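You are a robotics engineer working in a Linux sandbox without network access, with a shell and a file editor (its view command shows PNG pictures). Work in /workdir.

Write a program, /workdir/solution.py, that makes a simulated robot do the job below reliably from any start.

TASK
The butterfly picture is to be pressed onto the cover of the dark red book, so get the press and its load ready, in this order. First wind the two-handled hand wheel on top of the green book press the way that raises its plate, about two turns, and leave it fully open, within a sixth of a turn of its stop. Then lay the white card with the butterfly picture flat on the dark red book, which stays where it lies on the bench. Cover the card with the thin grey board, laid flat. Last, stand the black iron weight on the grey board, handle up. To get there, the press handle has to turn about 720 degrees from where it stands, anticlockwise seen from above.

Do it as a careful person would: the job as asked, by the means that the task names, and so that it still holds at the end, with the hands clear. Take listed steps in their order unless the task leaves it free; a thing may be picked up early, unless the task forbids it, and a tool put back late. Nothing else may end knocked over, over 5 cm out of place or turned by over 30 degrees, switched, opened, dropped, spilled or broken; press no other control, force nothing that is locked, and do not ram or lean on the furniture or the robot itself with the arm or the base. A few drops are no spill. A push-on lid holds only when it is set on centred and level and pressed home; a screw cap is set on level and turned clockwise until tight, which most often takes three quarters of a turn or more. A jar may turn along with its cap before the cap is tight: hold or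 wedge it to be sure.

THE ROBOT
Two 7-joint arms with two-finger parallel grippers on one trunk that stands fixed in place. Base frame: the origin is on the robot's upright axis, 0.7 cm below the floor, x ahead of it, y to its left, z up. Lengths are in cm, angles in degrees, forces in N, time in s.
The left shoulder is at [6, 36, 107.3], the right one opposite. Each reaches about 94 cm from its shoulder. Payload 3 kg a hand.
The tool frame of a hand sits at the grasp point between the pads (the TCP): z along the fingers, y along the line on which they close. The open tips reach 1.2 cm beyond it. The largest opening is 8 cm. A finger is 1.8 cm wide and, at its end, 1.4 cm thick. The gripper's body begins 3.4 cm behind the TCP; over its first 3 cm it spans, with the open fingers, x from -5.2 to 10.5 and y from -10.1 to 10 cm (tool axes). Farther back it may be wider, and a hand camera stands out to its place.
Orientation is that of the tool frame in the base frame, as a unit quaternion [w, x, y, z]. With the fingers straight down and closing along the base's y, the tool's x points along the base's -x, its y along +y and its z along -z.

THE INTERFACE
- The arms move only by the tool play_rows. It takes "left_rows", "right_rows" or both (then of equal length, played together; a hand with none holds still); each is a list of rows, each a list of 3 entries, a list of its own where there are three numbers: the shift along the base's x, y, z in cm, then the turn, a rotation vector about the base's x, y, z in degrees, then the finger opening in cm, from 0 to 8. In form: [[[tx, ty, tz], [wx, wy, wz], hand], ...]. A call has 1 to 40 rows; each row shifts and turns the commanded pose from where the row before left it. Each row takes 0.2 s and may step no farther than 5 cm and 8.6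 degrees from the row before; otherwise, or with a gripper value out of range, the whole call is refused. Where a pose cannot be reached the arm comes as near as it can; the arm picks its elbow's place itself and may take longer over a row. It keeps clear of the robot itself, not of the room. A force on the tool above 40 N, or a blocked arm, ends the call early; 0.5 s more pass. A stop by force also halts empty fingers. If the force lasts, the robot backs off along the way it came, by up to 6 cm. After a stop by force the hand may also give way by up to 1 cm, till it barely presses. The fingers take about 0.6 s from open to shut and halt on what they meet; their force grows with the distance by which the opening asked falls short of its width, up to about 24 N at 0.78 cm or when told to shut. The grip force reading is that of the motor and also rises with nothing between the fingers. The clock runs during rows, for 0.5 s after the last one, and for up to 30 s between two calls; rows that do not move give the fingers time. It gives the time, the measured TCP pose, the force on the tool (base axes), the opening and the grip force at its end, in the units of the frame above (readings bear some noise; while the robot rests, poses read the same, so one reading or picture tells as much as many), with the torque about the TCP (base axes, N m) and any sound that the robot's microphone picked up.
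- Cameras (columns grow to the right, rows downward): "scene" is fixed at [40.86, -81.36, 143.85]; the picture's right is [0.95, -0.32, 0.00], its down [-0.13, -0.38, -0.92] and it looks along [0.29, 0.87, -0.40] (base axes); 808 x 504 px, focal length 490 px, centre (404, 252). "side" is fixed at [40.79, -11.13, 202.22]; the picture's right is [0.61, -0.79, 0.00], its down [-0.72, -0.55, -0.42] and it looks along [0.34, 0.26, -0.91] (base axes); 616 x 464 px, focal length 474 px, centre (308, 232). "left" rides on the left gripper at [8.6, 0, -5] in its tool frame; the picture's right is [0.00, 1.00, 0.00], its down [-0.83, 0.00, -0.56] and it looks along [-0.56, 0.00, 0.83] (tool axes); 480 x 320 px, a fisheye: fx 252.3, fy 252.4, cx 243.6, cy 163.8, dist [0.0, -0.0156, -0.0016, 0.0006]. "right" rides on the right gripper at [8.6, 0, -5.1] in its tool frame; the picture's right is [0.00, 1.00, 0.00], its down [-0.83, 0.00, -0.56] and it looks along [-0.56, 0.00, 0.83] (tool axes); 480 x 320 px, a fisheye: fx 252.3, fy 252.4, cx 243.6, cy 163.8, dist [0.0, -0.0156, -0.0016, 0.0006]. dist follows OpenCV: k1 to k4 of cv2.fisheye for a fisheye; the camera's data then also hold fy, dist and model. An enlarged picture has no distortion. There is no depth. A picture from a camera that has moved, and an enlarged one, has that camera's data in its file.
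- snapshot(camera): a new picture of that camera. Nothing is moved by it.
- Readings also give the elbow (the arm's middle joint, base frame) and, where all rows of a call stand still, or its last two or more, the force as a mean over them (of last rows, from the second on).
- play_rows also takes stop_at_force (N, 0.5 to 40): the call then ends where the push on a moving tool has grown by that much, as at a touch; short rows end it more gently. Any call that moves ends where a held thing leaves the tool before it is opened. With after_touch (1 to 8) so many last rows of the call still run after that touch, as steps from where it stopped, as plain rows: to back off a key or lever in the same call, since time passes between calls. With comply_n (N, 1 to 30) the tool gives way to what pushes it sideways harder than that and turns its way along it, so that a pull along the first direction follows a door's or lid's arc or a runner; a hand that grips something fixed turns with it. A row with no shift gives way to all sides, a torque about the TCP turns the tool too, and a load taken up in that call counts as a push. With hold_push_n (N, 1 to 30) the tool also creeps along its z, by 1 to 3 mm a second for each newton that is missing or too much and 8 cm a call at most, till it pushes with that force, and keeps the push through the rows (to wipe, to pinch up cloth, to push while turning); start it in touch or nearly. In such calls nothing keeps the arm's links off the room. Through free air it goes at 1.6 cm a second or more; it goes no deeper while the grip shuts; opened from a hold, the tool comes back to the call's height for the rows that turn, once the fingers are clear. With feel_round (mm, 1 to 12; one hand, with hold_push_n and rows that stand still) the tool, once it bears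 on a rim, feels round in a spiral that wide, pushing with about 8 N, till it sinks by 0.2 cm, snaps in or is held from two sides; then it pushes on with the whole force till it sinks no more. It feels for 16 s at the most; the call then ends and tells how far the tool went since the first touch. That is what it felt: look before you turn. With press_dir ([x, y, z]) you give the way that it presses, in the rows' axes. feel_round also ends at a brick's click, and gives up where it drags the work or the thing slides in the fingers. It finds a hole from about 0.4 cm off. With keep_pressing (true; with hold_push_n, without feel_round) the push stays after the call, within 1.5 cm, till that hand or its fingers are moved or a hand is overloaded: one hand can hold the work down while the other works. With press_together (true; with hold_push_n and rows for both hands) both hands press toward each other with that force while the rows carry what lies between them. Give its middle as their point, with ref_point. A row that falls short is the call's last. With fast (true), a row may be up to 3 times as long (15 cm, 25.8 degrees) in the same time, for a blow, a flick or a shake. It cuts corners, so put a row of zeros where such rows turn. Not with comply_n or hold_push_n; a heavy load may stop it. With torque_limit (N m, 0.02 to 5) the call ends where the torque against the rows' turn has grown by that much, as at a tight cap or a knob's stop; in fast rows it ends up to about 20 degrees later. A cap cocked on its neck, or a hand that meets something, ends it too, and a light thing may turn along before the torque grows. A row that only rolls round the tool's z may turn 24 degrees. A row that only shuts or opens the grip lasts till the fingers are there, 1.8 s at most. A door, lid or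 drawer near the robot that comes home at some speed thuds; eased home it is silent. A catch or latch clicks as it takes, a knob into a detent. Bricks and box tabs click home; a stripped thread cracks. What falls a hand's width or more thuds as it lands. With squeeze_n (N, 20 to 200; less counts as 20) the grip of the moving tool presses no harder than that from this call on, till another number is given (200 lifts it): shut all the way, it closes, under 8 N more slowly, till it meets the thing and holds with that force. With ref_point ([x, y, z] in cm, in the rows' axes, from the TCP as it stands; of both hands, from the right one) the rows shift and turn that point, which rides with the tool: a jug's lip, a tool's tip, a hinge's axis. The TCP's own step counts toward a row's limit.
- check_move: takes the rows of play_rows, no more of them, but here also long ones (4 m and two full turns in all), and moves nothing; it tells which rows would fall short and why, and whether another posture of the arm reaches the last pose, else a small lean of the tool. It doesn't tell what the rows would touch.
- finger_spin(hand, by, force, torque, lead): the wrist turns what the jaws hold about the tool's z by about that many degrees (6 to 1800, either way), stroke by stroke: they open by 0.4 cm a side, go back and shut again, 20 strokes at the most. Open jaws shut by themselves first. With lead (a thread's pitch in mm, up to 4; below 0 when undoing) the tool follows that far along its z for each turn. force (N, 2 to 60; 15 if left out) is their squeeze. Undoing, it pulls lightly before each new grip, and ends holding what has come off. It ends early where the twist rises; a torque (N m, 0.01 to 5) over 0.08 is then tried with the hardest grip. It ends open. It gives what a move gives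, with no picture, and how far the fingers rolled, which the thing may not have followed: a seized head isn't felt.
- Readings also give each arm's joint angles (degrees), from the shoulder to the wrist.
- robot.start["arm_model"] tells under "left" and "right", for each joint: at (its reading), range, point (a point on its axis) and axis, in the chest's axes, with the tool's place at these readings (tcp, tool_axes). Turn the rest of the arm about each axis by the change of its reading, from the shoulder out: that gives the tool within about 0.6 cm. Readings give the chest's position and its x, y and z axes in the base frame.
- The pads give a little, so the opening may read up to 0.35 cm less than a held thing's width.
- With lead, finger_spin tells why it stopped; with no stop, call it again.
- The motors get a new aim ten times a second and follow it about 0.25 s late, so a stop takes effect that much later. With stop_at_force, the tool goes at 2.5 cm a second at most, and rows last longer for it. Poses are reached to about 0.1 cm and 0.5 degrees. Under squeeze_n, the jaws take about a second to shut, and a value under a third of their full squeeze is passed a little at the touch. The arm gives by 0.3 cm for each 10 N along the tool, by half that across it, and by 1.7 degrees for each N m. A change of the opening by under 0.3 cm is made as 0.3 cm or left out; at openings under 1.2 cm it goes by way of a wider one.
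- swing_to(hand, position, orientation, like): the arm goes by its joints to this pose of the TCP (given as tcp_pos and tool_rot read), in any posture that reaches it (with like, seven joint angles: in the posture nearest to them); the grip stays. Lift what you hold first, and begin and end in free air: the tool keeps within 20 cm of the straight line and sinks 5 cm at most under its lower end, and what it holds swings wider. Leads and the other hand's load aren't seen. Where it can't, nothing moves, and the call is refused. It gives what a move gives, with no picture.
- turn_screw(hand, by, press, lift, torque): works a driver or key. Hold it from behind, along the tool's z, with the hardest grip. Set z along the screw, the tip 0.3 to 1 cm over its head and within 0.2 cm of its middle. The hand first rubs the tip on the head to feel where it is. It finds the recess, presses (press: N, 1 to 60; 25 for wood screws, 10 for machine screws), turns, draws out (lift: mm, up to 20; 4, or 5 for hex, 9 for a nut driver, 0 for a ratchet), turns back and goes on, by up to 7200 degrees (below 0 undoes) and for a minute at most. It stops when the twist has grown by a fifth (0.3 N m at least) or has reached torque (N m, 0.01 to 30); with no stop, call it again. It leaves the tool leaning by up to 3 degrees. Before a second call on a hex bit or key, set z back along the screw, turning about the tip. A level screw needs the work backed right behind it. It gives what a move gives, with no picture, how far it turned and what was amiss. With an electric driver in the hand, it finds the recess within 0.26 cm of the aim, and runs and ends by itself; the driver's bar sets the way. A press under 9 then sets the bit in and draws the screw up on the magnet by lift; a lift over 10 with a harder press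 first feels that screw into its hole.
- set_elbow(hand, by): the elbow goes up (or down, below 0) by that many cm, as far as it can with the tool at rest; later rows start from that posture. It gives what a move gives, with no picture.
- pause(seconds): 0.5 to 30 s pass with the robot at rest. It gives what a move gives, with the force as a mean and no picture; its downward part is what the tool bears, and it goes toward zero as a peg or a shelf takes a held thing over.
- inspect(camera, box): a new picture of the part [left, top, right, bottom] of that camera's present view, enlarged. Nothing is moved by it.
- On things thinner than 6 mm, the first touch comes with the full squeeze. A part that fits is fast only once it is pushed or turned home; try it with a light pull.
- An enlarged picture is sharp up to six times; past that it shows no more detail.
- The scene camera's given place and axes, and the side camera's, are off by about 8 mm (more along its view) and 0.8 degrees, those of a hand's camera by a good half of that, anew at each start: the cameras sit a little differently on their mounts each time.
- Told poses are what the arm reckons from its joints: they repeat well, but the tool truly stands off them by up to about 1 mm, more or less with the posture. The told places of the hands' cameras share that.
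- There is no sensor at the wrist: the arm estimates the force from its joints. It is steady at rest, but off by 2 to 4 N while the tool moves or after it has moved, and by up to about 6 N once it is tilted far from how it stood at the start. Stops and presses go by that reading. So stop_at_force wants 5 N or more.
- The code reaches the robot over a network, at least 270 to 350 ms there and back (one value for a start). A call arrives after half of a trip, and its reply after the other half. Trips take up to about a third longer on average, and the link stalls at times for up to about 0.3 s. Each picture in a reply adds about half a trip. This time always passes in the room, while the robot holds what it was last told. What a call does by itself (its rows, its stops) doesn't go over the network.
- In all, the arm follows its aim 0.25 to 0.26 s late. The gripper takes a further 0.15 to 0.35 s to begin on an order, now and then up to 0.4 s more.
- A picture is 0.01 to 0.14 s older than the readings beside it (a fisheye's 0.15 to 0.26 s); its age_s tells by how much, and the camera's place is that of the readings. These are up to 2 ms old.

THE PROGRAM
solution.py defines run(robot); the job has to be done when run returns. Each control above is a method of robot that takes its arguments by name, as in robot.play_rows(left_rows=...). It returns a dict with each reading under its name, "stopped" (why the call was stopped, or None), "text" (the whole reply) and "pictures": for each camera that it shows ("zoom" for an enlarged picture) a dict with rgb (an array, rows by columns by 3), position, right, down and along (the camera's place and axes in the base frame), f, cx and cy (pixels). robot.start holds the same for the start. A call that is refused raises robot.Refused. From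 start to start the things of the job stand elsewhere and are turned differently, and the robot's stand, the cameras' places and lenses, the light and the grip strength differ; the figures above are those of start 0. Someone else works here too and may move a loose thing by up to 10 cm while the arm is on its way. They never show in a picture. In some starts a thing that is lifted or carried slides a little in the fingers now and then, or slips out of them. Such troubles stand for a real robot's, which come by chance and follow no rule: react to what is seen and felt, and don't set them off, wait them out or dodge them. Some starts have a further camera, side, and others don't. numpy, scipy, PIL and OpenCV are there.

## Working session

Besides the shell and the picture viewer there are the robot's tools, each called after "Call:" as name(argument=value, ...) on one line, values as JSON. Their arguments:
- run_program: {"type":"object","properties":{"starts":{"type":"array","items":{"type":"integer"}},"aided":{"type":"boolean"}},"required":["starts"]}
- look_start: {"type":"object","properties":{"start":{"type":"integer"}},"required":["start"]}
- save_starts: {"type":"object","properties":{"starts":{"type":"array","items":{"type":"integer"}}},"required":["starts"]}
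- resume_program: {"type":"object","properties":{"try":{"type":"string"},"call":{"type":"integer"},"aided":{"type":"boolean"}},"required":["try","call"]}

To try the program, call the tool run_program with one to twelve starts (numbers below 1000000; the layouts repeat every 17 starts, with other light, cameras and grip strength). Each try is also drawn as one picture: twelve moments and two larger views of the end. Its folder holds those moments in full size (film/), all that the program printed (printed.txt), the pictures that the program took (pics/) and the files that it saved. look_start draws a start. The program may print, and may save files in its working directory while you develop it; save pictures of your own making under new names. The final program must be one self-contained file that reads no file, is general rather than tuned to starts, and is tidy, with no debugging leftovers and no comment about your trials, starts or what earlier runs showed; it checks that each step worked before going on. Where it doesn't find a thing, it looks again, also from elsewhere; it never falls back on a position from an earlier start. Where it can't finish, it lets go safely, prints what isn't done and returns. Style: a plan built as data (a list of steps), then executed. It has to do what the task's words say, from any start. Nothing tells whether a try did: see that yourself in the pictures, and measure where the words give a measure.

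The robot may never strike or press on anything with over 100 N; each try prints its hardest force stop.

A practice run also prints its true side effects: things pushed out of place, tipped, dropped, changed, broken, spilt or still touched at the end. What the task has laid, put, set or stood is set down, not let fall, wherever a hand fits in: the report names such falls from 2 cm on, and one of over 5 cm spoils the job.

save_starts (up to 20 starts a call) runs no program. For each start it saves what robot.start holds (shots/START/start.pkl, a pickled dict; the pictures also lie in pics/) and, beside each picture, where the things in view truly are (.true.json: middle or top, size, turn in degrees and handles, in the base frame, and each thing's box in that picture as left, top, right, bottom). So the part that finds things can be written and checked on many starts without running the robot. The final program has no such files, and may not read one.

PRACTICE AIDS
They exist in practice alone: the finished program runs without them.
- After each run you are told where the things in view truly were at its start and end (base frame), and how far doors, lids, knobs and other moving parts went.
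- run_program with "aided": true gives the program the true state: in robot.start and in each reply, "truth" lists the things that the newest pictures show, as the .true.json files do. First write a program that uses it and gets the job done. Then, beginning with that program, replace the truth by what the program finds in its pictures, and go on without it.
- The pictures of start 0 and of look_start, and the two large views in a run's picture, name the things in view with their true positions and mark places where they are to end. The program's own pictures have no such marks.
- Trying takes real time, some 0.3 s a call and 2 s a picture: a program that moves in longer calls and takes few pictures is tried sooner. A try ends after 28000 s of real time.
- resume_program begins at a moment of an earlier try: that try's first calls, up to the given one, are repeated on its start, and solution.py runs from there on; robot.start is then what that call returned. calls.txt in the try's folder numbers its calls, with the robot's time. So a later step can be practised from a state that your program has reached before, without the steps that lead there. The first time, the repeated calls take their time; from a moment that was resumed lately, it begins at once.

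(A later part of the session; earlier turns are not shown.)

```bash
cd /workdir && ls && wc -l src/*.py && cat src/a_head.py src/b_arm.py
```

```text
dev
pics
runs
shots
solution.py
src
start0
  192 src/a_head.py
  167 src/b_arm.py
  107 src/c_move.py
  109 src/e_scene.py
  379 src/e_sight.py
  119 src/f_ways.py
  190 src/g_robot.py
  471 src/h_job.py
 1734 total
"""Open the book press, then stack card, board and weight on the red book.

Lengths are in cm and angles in radians, in the robot's base frame unless noted.
"""
from contextlib import suppress
from copy import copy
from dataclasses import dataclass, replace
from functools import partial
from itertools import cycle, dropwhile, product

import cv2
import numpy as np
from scipy.optimize import differential_evolution
from scipy.spatial.transform import Rotation

DEG = np.pi / 180
UP = np.array([0.0, 0.0, 1.0])

# Length, width and height of the things; of the weight, its block without the handle.
SIZES = {
    "press": (24.3, 39.8, 2.6),
    "wheel": (27.0, 2.0, 2.0),
    "card": (14.8, 10.5, 0.15),
    "board": (15.5, 11.0, 0.25),
    "book": (21.8, 15.6, 3.4),
    "weight": (9.75, 4.7, 3.4),
    "pot": (8.0, 8.0, 10.0),
    "endpaper": (30.0, 21.0, 0.05),
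}
BENCH_HEIGHT = 82.0         # a first guess; it is measured by sight and touch
BENCH_FRONT = 25.0          # the press is bolted down this far behind the bench's front edge
WEIGHT_BAR = 7.1            # the weight's handle, above its foot
WHEEL_RADIUS = 13.5
WHEEL_BAR = 29.5            # the crossbar above the bench, two turns before the stop
WHEEL_LEAD = 1.0            # its rise in one turn
GRIP_TOP = 7.2              # the tops of the brass grips above the crossbar
TIP = 1.2                   # the finger tips beyond the TCP
PAD = 1.85                  # the pads' length; behind them the fingers stand apart
FINGER = 1.4                # a finger's thickness at its tip


class Trouble(Exception):
    """An attempt at a step did not work."""


class Lost(Trouble):
    """A thing was not seen from anywhere."""


# ---------------------------------------------------------------- geometry

def unit(v):
    v = np.asarray(v, float)
    return v / np.linalg.norm(v, axis=-1, keepdims=True)


def wrap(angle, period=2 * np.pi):
    return (angle + period / 2) % period - period / 2


def heading(yaw):
    return np.stack([np.cos(yaw), np.sin(yaw), 0 * yaw], -1)


def bearing(v):
    return np.arctan2(v[1], v[0])


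def slope(yaw, pitch):
    """The direction that runs along yaw and falls by pitch."""
    return heading(yaw) * np.cos(pitch) - UP * np.sin(pitch)


def lattice(xs, ys, z=0.0):
    return np.stack(np.broadcast_arrays(np.asarray(xs)[:, None], ys, z), -1)


def turning(rotvec):
    return Rotation.from_rotvec(rotvec).as_matrix()


def turn_between(a, b):
    """The rotation vector that takes orientation a to b."""
    return Rotation.from_matrix(b @ np.swapaxes(a, -1, -2)).as_rotvec()


def tool_axes(z, y):
    """The orientation with the fingers along z that closes as nearly along y as it can."""
    z = unit(z)
    y = unit(y - z * (y @ z))
    return np.stack([np.cross(y, z), y, z], 1)


def leaning(yaw, pitch):
    """The orientation that points along yaw, down by pitch, with the fingers side by side."""
    return tool_axes(slope(yaw, pitch), heading(yaw + np.pi / 2))


@dataclass
class Pose:
    """A place and orientation of the tool, with the finger opening."""
    p: np.ndarray
    R: np.ndarray
    gap: float

    def shifted(self, by):
        return replace(self, p=self.p + by)

    def opened(self, gap):
        return replace(self, gap=gap)


def subdivide(poses, step=3.0, turn=6 * DEG):
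    """The poses after the first, with enough in between to keep each step short."""
    out = []
    for a, b in zip(poses, poses[1:]):
        w = turn_between(a.R, b.R)
        n = int(max(np.linalg.norm(b.p - a.p) / step, np.linalg.norm(w) / turn) + 0.999) or 1
        out += [Pose(a.p + (b.p - a.p) * t, turning(w * t) @ a.R, a.gap + (b.gap - a.gap) * t)
                for t in np.arange(1, n + 1) / n]
    return out


@dataclass
class Box:
    """An upright box: the middle of its foot, the direction of its length, and its size."""
    foot: np.ndarray
    yaw: float
    size: tuple

    @property
    def axes(self):
        return np.array([heading(self.yaw), heading(self.yaw + np.pi / 2), UP])

    @property
    def top(self):
        return self.foot + UP * self.size[2]

    def shifted(self, by):
        return replace(self, foot=self.foot + by)

    def local(self, points):
        return (points - self.foot) @ self.axes.T

    def world(self, points):
        return self.foot + np.asarray(points, float) @ self.axes

    def distance(self, points):
        """Signed distance of points from the box."""
        half = np.array(self.size) / 2
        d = np.abs(self.local(points) - UP * half[2]) - half
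        return np.linalg.norm(np.maximum(d, 0), axis=-1) + np.minimum(d.max(-1), 0)

    def hides(self, points, eye):
        """Whether the box stands between each point and the eye."""
        half = np.array(self.size) / 2
        a, b = (self.local(p) - UP * half[2] for p in (points, eye))
        near, far = ((side * half - a) / (b - a + 1e-9) for side in (-1, 1))
        enter, leave = np.minimum(near, far).max(-1), np.maximum(near, far).min(-1)
        return (enter < leave) & (leave > 0.002) & (enter < 1)

    def outline(self, count=9):
        """Points round the top face."""
        t, one = np.linspace(-1, 1, count)[:-1], np.ones(count - 1)
        x, y = np.concatenate([t, one, -t, -one]), np.concatenate([-one, t, one, -t])
        return self.world(np.stack([x / 2, y / 2, np.ones_like(x)], 1) * self.size)

    def face(self):
        """Points all over the middle of the top face."""
        return self.world(lattice(*[np.linspace(-0.4, 0.4, 15)] * 2, 1.0) * self.size)

    def spans(self, points, rim=0.0):
        """Whether the points lie within the outline, seen from above, and not on its rim."""
        return np.all(np.abs(self.local(points)[..., :2]) < np.array(self.size[:2]) / 2 - rim, -1)

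    def part(self, xs, ys, zs):
        """The box that spans these ranges in this one's frame."""
        size = tuple(float(np.ptp(r)) for r in (xs, ys, zs))
        return Box(self.world([np.mean(xs), np.mean(ys), min(zs)]), self.yaw, size)


def clearance(points, boxes):
    return np.min([box.distance(points) for box in boxes], axis=0)


def apart(box, others):
    """The least distance between a box and the others, as seen from above."""
    def gap(a, b):
        d = np.abs(a.local(b.outline())[:, :2]) - np.array(a.size[:2]) / 2
        return (np.linalg.norm(np.maximum(d, 0), axis=1) + np.minimum(d.max(1), 0)).min()

    return min(min(gap(box, other), gap(other, box)) for other in others)


# ---------------------------------------------------------------- arms

REACH = 81.0                # from the shoulder to the back of the wrist
BEAR = 0.32                 # sent this far below a touch, the hand presses with about 6 N
PALM = np.array(
    [(x, y, -3.4) for x in (-2.0, 2.0) for y in np.linspace(-10.1, 10.1, 17)]
    + list(product((-3.2, 3.2), np.linspace(-10.3, 10.3, 7), (-6.0, -9.5)))
    + list(product((-5.2,), (-2.2, 2.2), (-5.0, -9.8)))
    + [(x, y, z) for x, z in ((10.6, -5.8), (8.2, -3.8), (7.0, -5.8)) for y in (-1.5, 1.5)])
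HAND = np.concatenate([PALM[::4], [(0.0, -5.0, TIP), (0.0, 5.0, TIP)]])
MOUNT = [Box(np.array([2.0, 0.0, 68.0]), 0.0, (30.0, 100.0, 6.5)),
         Box(np.array([-6.0, 0.0, 74.0]), 0.0, (10.0, 8.0, 110.0))]


def finger_points(pose):
    """Corners of both fingers."""
    h = pose.gap / 2
    shape = [(x, side * (h + y), z) for x in (-0.9, 0.9) for side in (-1, 1)
             for y, z in ((0, TIP), (FINGER, TIP), (2.0, -1.0), (2.7, -3.2))]
    return pose.p + np.array(shape) @ pose.R.T


def palm_points(pose):
    return pose.p + PALM @ pose.R.T


def hand_room(poses, boxes, fingers=True):
    """How near the hand comes to the boxes in any of the poses."""
    parts = (palm_points, finger_points) if fingers else (palm_points,)
    return clearance(np.concatenate([part(pose) for pose in poses for part in parts]), boxes).min()


def load_room(places, boxes):
    """How near a load comes to the boxes in any of its places."""
    return clearance(np.concatenate([place.outline() for place in places]), boxes).min()


class Chain:
    """Kinematics of one arm, for many postures at a time."""
    RADII = np.array([6.5] * 5 + [6.0] * 5 + [5.5] * 6 + [5.2, 4.8])

    def __init__(self, model, chest, chest_axes):
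        A = np.array(chest_axes, float).T
        self.home = np.radians(model["at"])
        self.low, self.high = np.radians(model["range"]).T
        self.points = np.array(model["point"]) @ A.T + chest
        self.axes = unit(np.array(model["axis"]) @ A.T)
        self.tcp = A @ model["tcp"] + chest
        self.R = Rotation.from_matrix(A @ np.array(model["tool_axes"]).T).as_matrix()
        self.cross = np.array([np.cross(np.eye(3), axis) for axis in self.axes])
        self.shoulder = self.points[1]
        self.wrist_back = (self.tcp - self.points[5]) @ self.R[:, 2]

    def may_reach(self, pose):
        """A quick test that rules out poses too far away."""
        return np.linalg.norm(pose.p - pose.R[:, 2] * self.wrist_back - self.shoulder) < REACH

    def forward(self, q):
        """The tool's places and orientations, and the joints' points and axes."""
        d = (q - self.home)[:, :, None, None]
        steps = np.eye(3) + np.sin(d) * self.cross + (1 - np.cos(d)) * (self.cross @ self.cross)
        R, t = np.tile(np.eye(3), (len(q), 1, 1)), np.zeros((len(q), 3))
        points, axes = np.empty((2, len(q), 7, 3))
        for j in range(7):
            points[:, j], axes[:, j] = R @ self.points[j] + t, R @ self.axes[j]
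            R = R @ steps[:, j]
            t = points[:, j] - R @ self.points[j]
        return R @ self.tcp + t, R @ self.R, points, axes

    def solve(self, pose, q, rounds):
        """Least joint motion from q toward the pose: postures, misses and Jacobians."""
        for done in range(rounds + 1):
            p, R, points, axes = self.forward(q)
            error = np.concatenate([(pose.p - p) / 30, turn_between(R, pose.R)], 1)
            rows = np.concatenate([np.cross(axes, p[:, None] - points) / 30, axes], 2)
            miss = 30 * np.linalg.norm(error, axis=1)
            if done == rounds or miss.max() < 0.03:
                return q, miss, rows
            damping = (1e-4 + 5e-5 * miss ** 2)[:, None, None] * np.eye(6)
            for _ in range(2):
                normal = rows.transpose(0, 2, 1) @ rows + damping
                dq = (rows @ np.linalg.solve(normal, error[..., None]))[..., 0]
                stuck = ((q <= self.low) & (dq < 0)) | ((q >= self.high) & (dq > 0))
                if not stuck.any():
                    break
                rows = rows * ~stuck[..., None]
            dq /= np.maximum(1, np.abs(dq).max(1, keepdims=True) / 0.4)
            q = np.clip(q + dq, self.low, self.high)

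    def postures(self, pose, count=48):
        """Distinct postures that reach the pose."""
        q = np.random.default_rng(0).uniform(self.low, self.high, (count, 7))
        q[:, :3] = self.home[:3] + 0.5 * q[:, :3]
        q, miss, _ = self.solve(pose, q, 30)
        q = q[miss < 0.1]
        return q[np.unique(np.round(q / 0.3), axis=0, return_index=True)[1]]

    def spheres(self, q):
        """Middles of the spheres that cover the links, and points on the hand."""
        p, R, points, axes = self.forward(q)
        shoulder, upper, elbow, wrist = (points[:, j] for j in (1, 2, 3, 4))
        back = axes[:, 4] * np.sign(np.sum(axes[:, 4] * (elbow - wrist), 1, keepdims=True))
        middles = ([shoulder + s * axes[:, 1] for s in (-6, 6)]
                   + [shoulder + t * (upper - shoulder) for t in (0.35, 0.65, 0.9)]
                   + [elbow + s * axes[:, 3] for s in (-5.5, 5.5)]
                   + [wrist + d * back for d in (36, 29, 22)]
                   + [wrist + d * back + s * axes[:, 5] for d in (12, 0) for s in (-5, 5)]
                   + [p - d * R[:, :, 2] for d in (24.5, 20, 16, 12.5)])
        return np.stack(middles, 1), p[:, None] + HAND @ R.transpose(0, 2, 1)

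    def bulk(self, q):
        """The spheres of one posture, for the other arm to keep off."""
        middles, hand = self.spheres(q[None])
        return (np.concatenate([middles[0], hand[0]]),
                np.concatenate([self.RADII, np.full(len(HAND), 3.0)]))

    def room(self, q, boxes, other, with_hand=False):
        """For each posture, the arm's distance from the boxes, itself and the other arm."""
        middles, hand = self.spheres(q)
        points = np.concatenate([middles, hand], 1)
        radii = np.concatenate([self.RADII, np.zeros(hand.shape[1])])
        count = len(radii) if with_hand else len(self.RADII)
        column = Box(self.shoulder - 34 * UP, 0.0, (15.0, 15.0, 40.0))
        apart = np.linalg.norm(points[:, :, None] - other[0], axis=-1) - other[1]
        folded = np.linalg.norm(points[:, 14:, None] - middles[:, None, :5], axis=-1) - 6.5
        return np.min([(clearance(points[:, :count], boxes) - radii[:count]).min(1),
                       (clearance(points[:, 5:], MOUNT + [column]) - radii[5:]).min(1) - 1,
                       (apart.min(2) - radii).min(1) - 3,
                       (folded.min(2) - radii[14:]).min(1) - 1], axis=0)

    def follow(self, poses, q, boxes, other):
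        """Run postures along the poses as the controller does.

        Gives the ease of each (1 at best, 0 or less where it fails) and where it ends.
        """
        q, ease = q.copy(), np.ones(len(q))
        for pose in poses[:1] + subdivide(poses):
            live = np.flatnonzero(ease > 0)
            if not len(live):
                break
            new, miss, rows = self.solve(pose, q[live], 4)
            ease[live] = np.min([
                ease[live], (0.3 - miss) / 0.1,
                np.minimum(new - self.low, self.high - new).min(1) / (15 * DEG),
                np.linalg.svd(rows, compute_uv=False)[:, -1] / 0.15,
                (40 * DEG - np.abs(new - q[live]).max(1)) / (20 * DEG),
                (self.room(new, boxes, other) - 0.3) / 4], axis=0)
            q[live] = new
        return ease, q

    def route(self, start, goal, boxes, other):
        """Postures, a short swing apart, that lead clear of the boxes from start to goal."""
        def line(a, b, step):
            return np.linspace(a, b, int(np.abs(b - a).max() / step) + 2)[1:]

        middle = (start + goal) / 2
        spread = np.linspace(0, 1.2, 300)[:, None] * np.random.default_rng(0).normal(size=(300, 7))
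        need = min(6.0, self.room(np.array([start, goal]), boxes, other, True).min() - 0.5)
        for via in np.clip(middle + spread, self.low + 0.1, self.high - 0.1):
            path = np.concatenate([line(start, via, 0.06), line(via, goal, 0.06)])
            if self.room(path, boxes, other, True).min() > need:
                if np.allclose(via, middle):
                    return line(start, goal, 1.0)
                return np.concatenate([line(start, via, 1.0), line(via, goal, 1.0)])
        raise Trouble("no clear way for the arm")
```

```bash
cd /workdir && cat src/h_job.py
```

```text
# ---------------------------------------------------------------- the job

class Job(Worker):
    """The checks and actions that the plan is made of."""
    TURNS = 720 * DEG

    def __init__(self, robot):
        super().__init__(robot)
        self.surveyed = False
        self.turned = 0.0           # how far the wheel has been wound
        self.effort = 12.0          # the push at which a stroke halts
        self.stops = []             # how far it had been wound whenever it went no farther

    # The survey

    def knows_bench(self):
        return self.surveyed

    def survey(self):
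        """Find the things, and learn the cameras' errors by looking with the hands turned."""
        for arm in self.arms:
            self.look(arm, "press")
        if "press" not in self.scene.level:
            self.seek_press()
        for arm, across in zip(self.arms[::-1], (-38, -14)):
            for side in (-55 * DEG, 55 * DEG, 0.0):
                with suppress(Trouble):
                    point = self.scene.bench.world([7, across, 0])
                    self.look_at("press", point, 30, side, [arm]).note_clutter()
        for name in (*LOOSE, "wheel"):
            if name not in self.scene.level:
                self.find(name)
        self.surveyed = True

    def seek_press(self):
        """Turn each hand where it stands until its camera shows the press."""
        for arm, turn in product(self.arms, (40, -80, 40)):
            arm.move(replace(arm.pose, R=turning(UP * turn * DEG) @ arm.pose.R))
            self.look(arm, "press")
            if "press" in self.scene.level:
                return
        raise Trouble("the press is not to be seen")

    # The wheel

    def press_is_open(self):
        """The wheel has met its stop where it should, or twice at the same place."""
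        return bool(self.stops) and (
            abs(self.stops[-1] - self.TURNS) < 30 * DEG
            or any(abs(self.stops[-1] - stop) < 10 * DEG for stop in self.stops[:-1]))

    def wind(self):
        """Take the grip on the left and bring it round the front to the right."""
        def span(reach):
            start = wrap(self.scene.box("wheel").yaw - yaw + 25 * DEG, np.pi) - 25 * DEG
            last = start + max(self.TURNS - self.turned, 0) + 20 * DEG
            end = max(last, start + 60 * DEG) if last < 120 * DEG else 90 * DEG
            return yaw + np.pi + start, yaw + np.pi + min(end, max(reach, start + STROKE))

        def build(reach, lean, pitch, spare=SPARE):
            start, end = span(reach)
            arc = [wheel_grip(self.scene.box("wheel"), angle + sweep, yaw + lean + sweep, pitch, 8.0)
                   for angle in np.linspace(start, end - STROKE, 4) for sweep in (0, STROKE)]
            if hand_room(arc, self.scene.obstacles("wheel")) < spare:
                return None
            return [hover(arc[0], 16), hover(arc[0], 6)], arc, [hover(arc[-1], 16)]

        yaw = self.scene.bench.yaw
        options = [(0.005 * abs(lean) + 0.003 * abs(pitch - 45) + cost,
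                    reach * DEG, lean * DEG - STROKE / 2, pitch * DEG)
                   for reach, cost in ((110, 0.0), (100, 0.03), (90, 0.25), (78, 0.4))
                   for lean in (0, -10, 10) for pitch in (20, 28, 36, 45, 55, 65, 78)]
        choice = self.choose(options, build, but=["wheel"])
        arm, (entry, _, _) = self.approach("wheel", choice, build, 1)
        reach, lean, pitch = choice.option
        (angle, end), halts = span(reach), 0
        arm.move(entry[1])
        while end - angle > 8 * DEG and halts < 2:
            gained, halted = self.stroke(arm, angle, end, yaw + lean, pitch, self.effort + 5 * halts)
            angle += gained
            halts = halts + 1 if halted and gained < 4 * DEG else int(halted)
            if halts and self.turned < self.TURNS - 60 * DEG and self.effort < 27:
                self.effort, halts = self.effort + 5, 0
        if halts > 1:
            self.stops.append(self.turned)
        arm.set_gap(8.0)
        arm.move(hover(arm.pose, 6), step=1.5)
        arm.move(hover(arm.pose, 10))

    def stroke(self, arm, angle, end, yaw, pitch, effort):
        """Take a fresh hold and turn hand and wheel together: the angle gained, and if it halted."""
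        wheel, to_stop = self.scene.box("wheel"), self.TURNS - self.turned
        sweep = min(end - angle, STROKE)
        step = 0.25 if -STROKE < to_stop < sweep + 10 * DEG else 1.5
        arm.creep(wheel_grip(wheel, angle, yaw, pitch, max(arm.gap, 4.4)))
        free = arm.pose.opened(0.0)
        arm.set_gap(0.0)
        if not 1.7 < arm.width < 3.2:
            raise Trouble("the wheel's grip is not in the hand")
        # Shutting pulls the hand onto the grip's true circle; the rows count from where it was.
        wheel = wheel.shifted(heading(angle) * ((arm.pose.p - free.p) @ heading(angle)))
        arm.pose = free
        arc = [wheel_grip(wheel.shifted(UP * WHEEL_LEAD * a / (2 * np.pi)), angle + a, yaw + a, pitch, 0.0)
               for a in np.linspace(0, sweep, 7)[1:]]
        try:
            halted = arm.move(*arc, step=step, stop_at_force=effort)
        finally:
            gained = wrap(bearing(arm.pose.p - wheel.foot) - angle)
            self.turned += gained
            self.scene.turn_wheel(gained)
        arm.set_gap(4.4)
        return gained, halted

    # The card and the board

    def goal(self, name, base):
        """Where a thing belongs on its base, with the least turn from how it lies."""
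        box, under = self.scene.box(name), self.scene.box(base)
        period = np.pi / 2 if base == "book" else np.pi
        return Box(under.top, box.yaw + wrap(under.yaw - box.yaw, period), box.size)

    def lies_on(self, name, base, off, askew):
        if not (self.locate(name) and base in self.scene.level):
            return False
        box, goal = self.scene.box(name), self.goal(name, base)
        return np.linalg.norm(box.foot - goal.foot) < off and abs(box.yaw - goal.yaw) < askew * DEG

    def lay(self, name, base):
        """Do the next thing that brings a sheet onto its base: drag, carry or centre it."""
        box, bench = self.find(name), self.scene.bench
        if self.scene.level[name] > 0:
            return self.slide(name, lambda: [self.goal(name, base)])
        build, here, there = partial(self.transfer_way, name, base), None, None
        if bench.local(box.foot)[0] < 6:
            here = self.choose(self.transfer_options(name, base, [(0, None)]), build)
        if not here or here.score < 0.2:
            ways = self.edge_ways(name)
            starts = [(cost + 0.2, places[-1]) for cost, places in ways]
            there = self.choose(self.transfer_options(name, base, starts), build)
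        if there and not (here and here.score > there.score):
            return self.slide(name, lambda: next(way for _, way in ways if way[-1] is there.option[0]))
        return self.transfer(name, here, build)

    def edge_ways(self, name):
        """Ways to drag a sheet to an overhang, each with its cost."""
        box, bench = self.scene.box(name), self.scene.bench
        inward, across, _ = bench.local(box.foot)
        low = self.scene.on_bench()
        slack = [min(0.6, apart(box, [other]) - 0.1) for other in low]

        def price(places):
            way = [replace(a, foot=a.foot + (b.foot - a.foot) * t, yaw=a.yaw + (b.yaw - a.yaw) * t)
                   for a, b in zip([box] + places, places) for t in np.linspace(0.1, 1, 10)]
            depth = [max(0, need - min(apart(step, [other]) for step in way))
                     if apart(box, [other]) < 25 else 0 for other, need in zip(low, slack)]
            return sum(d * (0.1 if other.size[2] < 1 else 1) for d, other in zip(depth, low))

        ways = []
        square = wrap(bench.yaw - box.yaw, np.pi / 2)
        turns = [0.0] + [square + k * 22.5 * DEG for k in range(-5, 6)]
        for turn, aside in product(turns, (0, -3, 3, -7, 7, -13, 13)):
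            end = Box(bench.world([INSET, across + aside, 0]), box.yaw + turn, box.size)
            vias = [[], [replace(box, foot=bench.world([INSET + 1, across, 0]))],
                    [replace(box, foot=bench.world([inward, across + aside, 0]))]]
            harm, places = min(((price(via + [end]) + 0.03 * len(via), via + [end]) for via in vias),
                               key=lambda entry: entry[0])
            if harm < 0.5:
                ways.append((harm + 0.005 * abs(turn) / DEG + 0.01 * abs(aside), places))
        return ways

    def transfer_options(self, name, base, starts):
        """Holds and final turns for a sheet at each (cost, start); None is where it lies."""
        bench, under = self.scene.bench, self.scene.box(base)
        ends = np.arange(4) * np.pi / 2 if base == "book" else (0, np.pi)
        for (cost, start), quarter, end in product(starts, range(4), ends):
            box = start or self.scene.box(name)
            oblique = wrap(box.yaw + quarter * np.pi / 2 - bench.yaw) / DEG
            final = wrap(under.yaw + end + quarter * np.pi / 2 - bench.yaw) / DEG
            if abs(oblique) > 62 or abs(final) > 115:
                continue
            aside = np.clip(oblique / 15, -2.5, 2.5)
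            for skew, roll in product((0, -15, 15, -30, 30), (1, -1)):
                yield (cost + 0.002 * abs(oblique) + 0.002 * abs(final) + 0.003 * abs(skew),
                       start, Hold(quarter, aside, skew * DEG, roll), end)

    def transfer_way(self, name, base, start, hold, end, spare=SPARE):
        """The poses to pick a sheet up, carry it and put it down; short of its goal if need be."""
        spare += 0.25 * (start is not None)
        start, under, bench = start or self.scene.box(name), self.scene.box(base), self.scene.bench
        boxes, book = self.scene.obstacles(), self.scene.box("book")

        def fits(poses, fingers=0.25):
            return hand_room(poses, boxes) > fingers and hand_room(poses, boxes, False) > 0.5 + spare

        pick = hold.pick(start)
        if not fits(pick[:4] + subdivide(pick[4:]), 0.3 + spare):
            return None
        goal = Box(under.top, start.yaw + wrap(under.yaw + end - start.yaw), start.size)
        for aside, short in product((0.0, 1.5, -1.5), (0.0, 1.5, 3.0, 4.0)):
            place = goal.shifted(aside * np.cross(UP, hold.ahead(goal)) - short * hold.ahead(goal))
            far = place.foot + hold.ahead(goal) * goal.size[hold.quarter % 2] / 2
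            if (book.spans(far, 1.2) and load_room([place.shifted(UP)], boxes) > 0.4 + spare
                    and fits(hold.put(place))):
                break
        else:
            return None
        via = replace(place, foot=bench.world([bench.local(start.foot)[0] + 2.5,
                                               bench.local(place.foot)[1], 0]))
        for low, high in ((1.0, 1.0), (9.0, 1.0), (9.0, 3.5)):
            places = carry_way([start, via, place], book, low, high)
            carry = [hold.pose(box, SCOOP_PITCH, 0.0) for box in places]
            if fits(carry) and load_room(places, boxes) > 0.4 + spare:
                return pick, carry, hold.put(place)
        return None

    def transfer(self, name, choice, build):
        arm, (pick, carry, put) = self.approach(name, choice, build, 2)
        arm.creep(*pick[2:])
        self.carry(arm, name, carry)
        arm.move(put[0], step=0.4)
        arm.loaded = False
        arm.move(*put[1:-1], step=0.4)
        arm.move(put[-1], step=2.0)
        self.look(arm, name)

    def carry(self, arm, name, poses):
        """Shut the hand on a thing, lift it and carry it. It is then expected below the hand."""
        box, start = self.scene.box(name), arm.pose
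        arm.set_gap(0.0)
        arm.loaded = True
        try:
            for stretch, step in ((poses[:1], 0.6), (poses[1:], 1.5)):
                arm.move(*stretch, step=step, turn=4 * DEG)
                if not arm.holds():
                    raise Trouble(f"the {name} is not in the hand")
        finally:
            turn = wrap(bearing(arm.pose.R[:, 1]) - bearing(start.R[:, 1]))
            foot = arm.pose.p + turning(turn * UP) @ (box.foot - start.p)
            self.scene.expect(name, Box(foot, box.yaw + turn, box.size),
                              LEVELS[name] * self.scene.box("book").spans(foot))

    def slide(self, name, places):
        """Press on a sheet with both finger tips and drag it through the places."""
        def course(share):
            way = glide([self.scene.box(name)] + places())
            return way[:int(share * len(way)) + 1]

        def build(share, inward, yaw, pitch, roll, gap, spare=SPARE):
            way = course(share)
            spot = way[-1].top + heading(bench.yaw) * inward
            poses = riding(on_tips(spot, rolled(leaning(yaw, pitch), roll), gap), way[-1], way)
            tips = spot + np.outer([-1, 1], poses[-1].R[:, 1]) * (gap + FINGER) / 2
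            if (not way[-1].spans(tips, 0.8).all()
                    or bench.local(tips)[:, 0].min() < 1.5 and not raised
                    or hand_room(poses, boxes) < (0.1 if raised else 0.25 + spare)
                    or hand_room(poses, self.scene.obstacles(), False) < 0.8 + spare):
                return None
            return [hover(poses[0]), poses[0].shifted(3 * UP)], poses, [hover(poses[-1])]

        bench, raised = self.scene.bench, self.scene.level[name] > 0
        boxes = self.scene.obstacles("bench")
        turn = places()[-1].yaw - self.scene.box(name).yaw
        options = [(0.004 * (86 - pitch) + 0.002 * abs(side - share * turn / 2 / DEG)
                    + 0.03 * (6.5 - gap + abs(inward - 1)) + 0.05 * (roll < 0) + 0.5 * (1 - share),
                    share, inward, bench.yaw + side * DEG, pitch * DEG, roll, gap)
                   for share in (1.0, 0.5) for inward in ((0.0,) if raised else (1.0, 2.2, 0.0))
                   for gap in (6.5, 4.5, 2.0) for side in (0, -15, 15, -30, 30, -50, 50, -70, 70)
                   for pitch, roll in ((86, 1), (78, 1), (78, -1), (62, -1), (48, -1))]
        choice = self.choose(options, build)
        arm, (entry, poses, _) = self.approach(name, choice, build, 1)
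        arm.move(entry[1], step=2.5)
        if not arm.lower(4.2):
            raise Trouble(f"the fingers did not meet the {name}")
        height = finger_points(arm.pose)[:, 2].min()
        if height > self.scene.box(name).top[2] + 1.0:
            raise Trouble(f"something is in the way above the {name}")
        self.confirm(arm, name, "touch")
        self.scene.touched(name, height)
        way = course(choice.option[0])
        way = [box.shifted(UP * (way[0].foot[2] - box.foot[2])) for box in way]
        self.scene.expect(name, way[-1], self.scene.level[name])
        arm.move(*riding(arm.pose, way[0], way), step=0.5, turn=3 * DEG)
        arm.move(arm.pose.shifted(3 * UP), step=0.8)
        arm.move(hover(arm.pose, 17))
        self.look(arm, name)

    # The weight

    def is_covered(self):
        return self.lies_on("board", "card", 0.8, 5)

    def is_weighted(self):
        return self.lies_on("weight", "board", 1.2, 90) and self.is_covered()

    def weigh_down(self):
        """Do the next thing that brings the weight onto a board that still covers the card."""
        if "weight" not in self.scene.level:
            self.set_upright()
        elif self.is_covered():
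            box, square = self.find("weight"), self.goal("weight", "board")
            turn = square.yaw - box.yaw
            turns = [(0.0, turn), (0.1, turn - np.sign(turn) * np.pi), (0.15, wrap(turn, np.pi / 2)),
                     (0.2, 0.0), (0.25, 0.6), (0.25, -0.6)]
            self.stand([(cost + 0.06 * abs(turn), replace(square, yaw=box.yaw + turn))
                        for cost, turn in turns])
        elif self.scene.level["weight"]:
            self.stand(self.free_places(self.find("weight")))
        else:
            self.lay("board", "card")

    def free_places(self, box):
        """Places on the bench near a box that have room for it, each with its cost."""
        bench, others = self.scene.bench, self.scene.on_bench("weight")
        places = [(0.02 * away, box.shifted(away * heading(bench.yaw + k * np.pi / 4)
                                            + UP * (bench.foot[2] - box.foot[2])))
                  for away in (2, 5, 8, 12, 16, 20) for k in range(8)]
        return [(cost, place) for cost, place in places
                if apart(place, others) > 2.5 and 7 < bench.local(place.foot)[0] < 40]

    def stand(self, goals):
        """Hook the weight by its handle and set it down in the best of the (cost, goal) places.

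        It hangs freely, so the hand can steepen on the way, to have room for opening wide.
        """
        def build(goal, yaw, pitches, roll, gap, spare=SPARE):
            box, boxes = self.scene.box("weight"), self.scene.obstacles("weight")
            entry = weight_entry(weight_grip(box, yaw, pitches[0], roll, gap))
            leave = weight_entry(weight_grip(goal, yaw, pitches[1], roll, 4.4))[::-1]
            if (hand_room(entry, [box]) < 0.05 + spare / 3 or hand_room(leave, [goal]) < 0.3
                    or hand_room(entry + leave, boxes) < 0.35 + spare):
                return None
            for low in (1.6, 5.4):
                places = carry_way([box, goal], self.scene.box("book"), low, 1.6)
                tilts = np.interp(np.linspace(0, 1, len(places)), (0.2, 1), pitches)
                carry = [weight_grip(at, yaw, pitch, roll, 0.0) for at, pitch in zip(places, tilts)]
                if min(hand_room(carry, boxes), load_room(places, boxes)) > 0.35 + spare:
                    return entry, carry, leave
            return None

        facing = self.scene.bench.yaw - self.scene.box("weight").yaw
        grips = ((0.0, 3.6, 82), (0.08, 2.0, 82), (0.2, 2.0, 72))       # cost, gap, least last pitch
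        options = [(cost + risk + 0.008 * (90 - pitch) + 0.001 * abs(side),
                    goal, facing + side * DEG, (pitch * DEG, max(pitch, last) * DEG), roll, gap)
                   for (cost, goal), (risk, gap, last), roll in product(goals, grips, (1, -1))
                   for pitch in (90, 82, 75, 68, 58, 47, 36)
                   for side in (range(-60, 61, 15) if pitch < 90 else [0])]
        choice = self.choose(options, build)
        if choice:
            self.shift_weight(*self.approach("weight", choice, build, 2), choice.option[0])
        else:
            self.fetch()

    def fetch(self):
        """Pinch a post of the weight's handle and draw the weight into easier reach."""
        def build(goal, post, R, spare=SPARE):
            box = self.scene.box("weight")
            grips = [Pose(at.world(post) + 1.7 * UP - 0.5 * R[:, 2], R, 0.0) for at in (box, goal)]
            entry, leave = (weight_entry(grip.opened(3.0)) for grip in grips)
            room = min(hand_room(entry + leave, self.scene.obstacles("weight")), hand_room(entry, [box]))
            return room > 0.1 + spare and (entry, grips, leave[::-1])

        box = self.scene.box("weight")
        away = bearing(min((box.foot - arm.chain.shoulder for arm in self.arms), key=np.linalg.norm))
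        options = [(0.03 * np.linalg.norm(goal.foot - box.foot + 8 * heading(away)) + 0.005 * abs(side),
                    goal, post, rolled(leaning(away + side * DEG, pitch * DEG), roll))
                   for (_, goal), post in product(self.free_places(box), (HANDLE[0], HANDLE[-1]))
                   if 3 < (box.foot - goal.foot) @ heading(away) < 9 and not self.scene.level["weight"]
                   for side, pitch, roll in product((0, -12, 12, -24, 24), (45, 35, 28, 21), (1, -1))]
        choice = self.choose(options, build)
        self.shift_weight(*self.approach("weight", choice, build, 2), choice.option[0])

    def set_upright(self):
        """Pinch the handle of a toppled weight, let it hang, and stand it on the bench."""
        def build(place, tip, roll):
            z = turning(bar * lean) @ turning(axes[1] * tip) @ -axes[2]
            take = Pose(handle, tool_axes(z, roll * np.cross(z, bar)), 3.0)
            put = replace(weight_grip(place, 0.0, np.pi / 2 + tip, roll, 7.0), p=place.foot + UP * WEIGHT_BAR)
            entry, leave = weight_entry(take), weight_entry(put)[::-1]
            carry = [Pose(np.append(at.p[:2], put.p[2] + 2.3), turned.R, 0.0)
                     for at, turned in ((take, take), (put, take), (put, put))]
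            return hand_room(subdivide(entry + carry + leave), boxes) > 0.2 and (entry, carry, leave)

        floor, boxes = self.scene.bench.foot[2], self.scene.obstacles()
        near = np.append(self.scene.value("weight")[:2], floor + 3)
        sights = [self.look_at("weight", near, 20, side * DEG) for side in (-60, 60, 0)]
        foot, axes = fit_weight(self.scene, sights, near)
        bar, handle = axes[0], foot + axes[2] * WEIGHT_BAR
        box = Box(np.append(foot[:2], floor), bearing(bar), SIZES["weight"])
        self.scene.expect("weight", box, LEVELS["weight"] * self.scene.box("book").spans(foot))
        if axes[2, 2] > np.cos(12 * DEG):
            return
        lean = -0.8 * np.arctan2(axes[1, 2], axes[2, 2])
        options = [(cost + 0.005 * abs(tip), place, tip * DEG, roll) for cost, place in self.free_places(box)
                   for tip in (0, -20, 20, -40, 40) for roll in (1, -1)]
        choice = self.choose(options, build, but=["weight"])
        arm, stretches = self.go(choice), build(*choice.option)
        arm.move(stretches[0][1], step=2.5)
        self.scene.expect("weight", replace(box, foot=handle), 0.0)
        self.shift_weight(arm, stretches, choice.option[0])

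    def shift_weight(self, arm, stretches, goal):
        """From just above its handle, take the weight, carry it and set it down."""
        entry, carry, leave = stretches
        arm.creep(*entry[2:])
        self.carry(arm, "weight", carry)
        arm.move(leave[0].opened(0.0).shifted(-0.2 * UP), step=0.15, stop_at_force=22)
        arm.unload()
        arm.loaded = False
        self.scene.expect("weight", goal, self.scene.level["weight"])
        arm.draw_back(leave[0].gap)
        arm.move(leave[-1])
        self.look(arm, "weight")

    # The end

    def hands_are_clear(self):
        return all(np.linalg.norm(arm.pose.p - self.rest_pose(arm).p) < 10 for arm in self.arms)

    def clear_hands(self):
        for arm in self.arms:
            self.park(arm)


@dataclass
class Step:
    """A part of the job: act is repeated until done says that it holds."""
    words: str
    done: object
    act: object
    tries: int


def plan(job):
    return [
        Step("find the press and its load", job.knows_bench, job.survey, 3),
        Step("wind the press fully open", job.press_is_open, job.wind, 12),
        Step("lay the card on the book", partial(job.lies_on, "card", "book", 0.6, 4),
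             partial(job.lay, "card", "book"), 20),
        Step("cover the card with the board", partial(job.lies_on, "board", "card", 0.25, 1.5),
             partial(job.lay, "board", "card"), 24),
        Step("stand the weight on the board", job.is_weighted, job.weigh_down, 16),
        Step("take the hands clear", job.hands_are_clear, job.clear_hands, 2),
    ]


def carry_out(job, step):
    """Work at a step until it holds. True if it does."""
    for left in range(step.tries, -1, -1):
        try:
            if step.done():
                print(f"Done: {step.words}")
                return True
            if left:
                step.act()
        except (Trouble, job.robot.Refused) as trouble:
            print(f"{step.words}: {trouble}")
            if not job.let_go() or isinstance(trouble, Lost):
                break
    return False


def run(robot):
    job = Job(robot)
    *steps, finish = plan(job)
    left = list(dropwhile(partial(carry_out, job), steps))
    if not (job.let_go() and carry_out(job, finish)):
        left.append(finish)
    if left:
        print("Not done: " + "; ".join(step.words for step in left))
```

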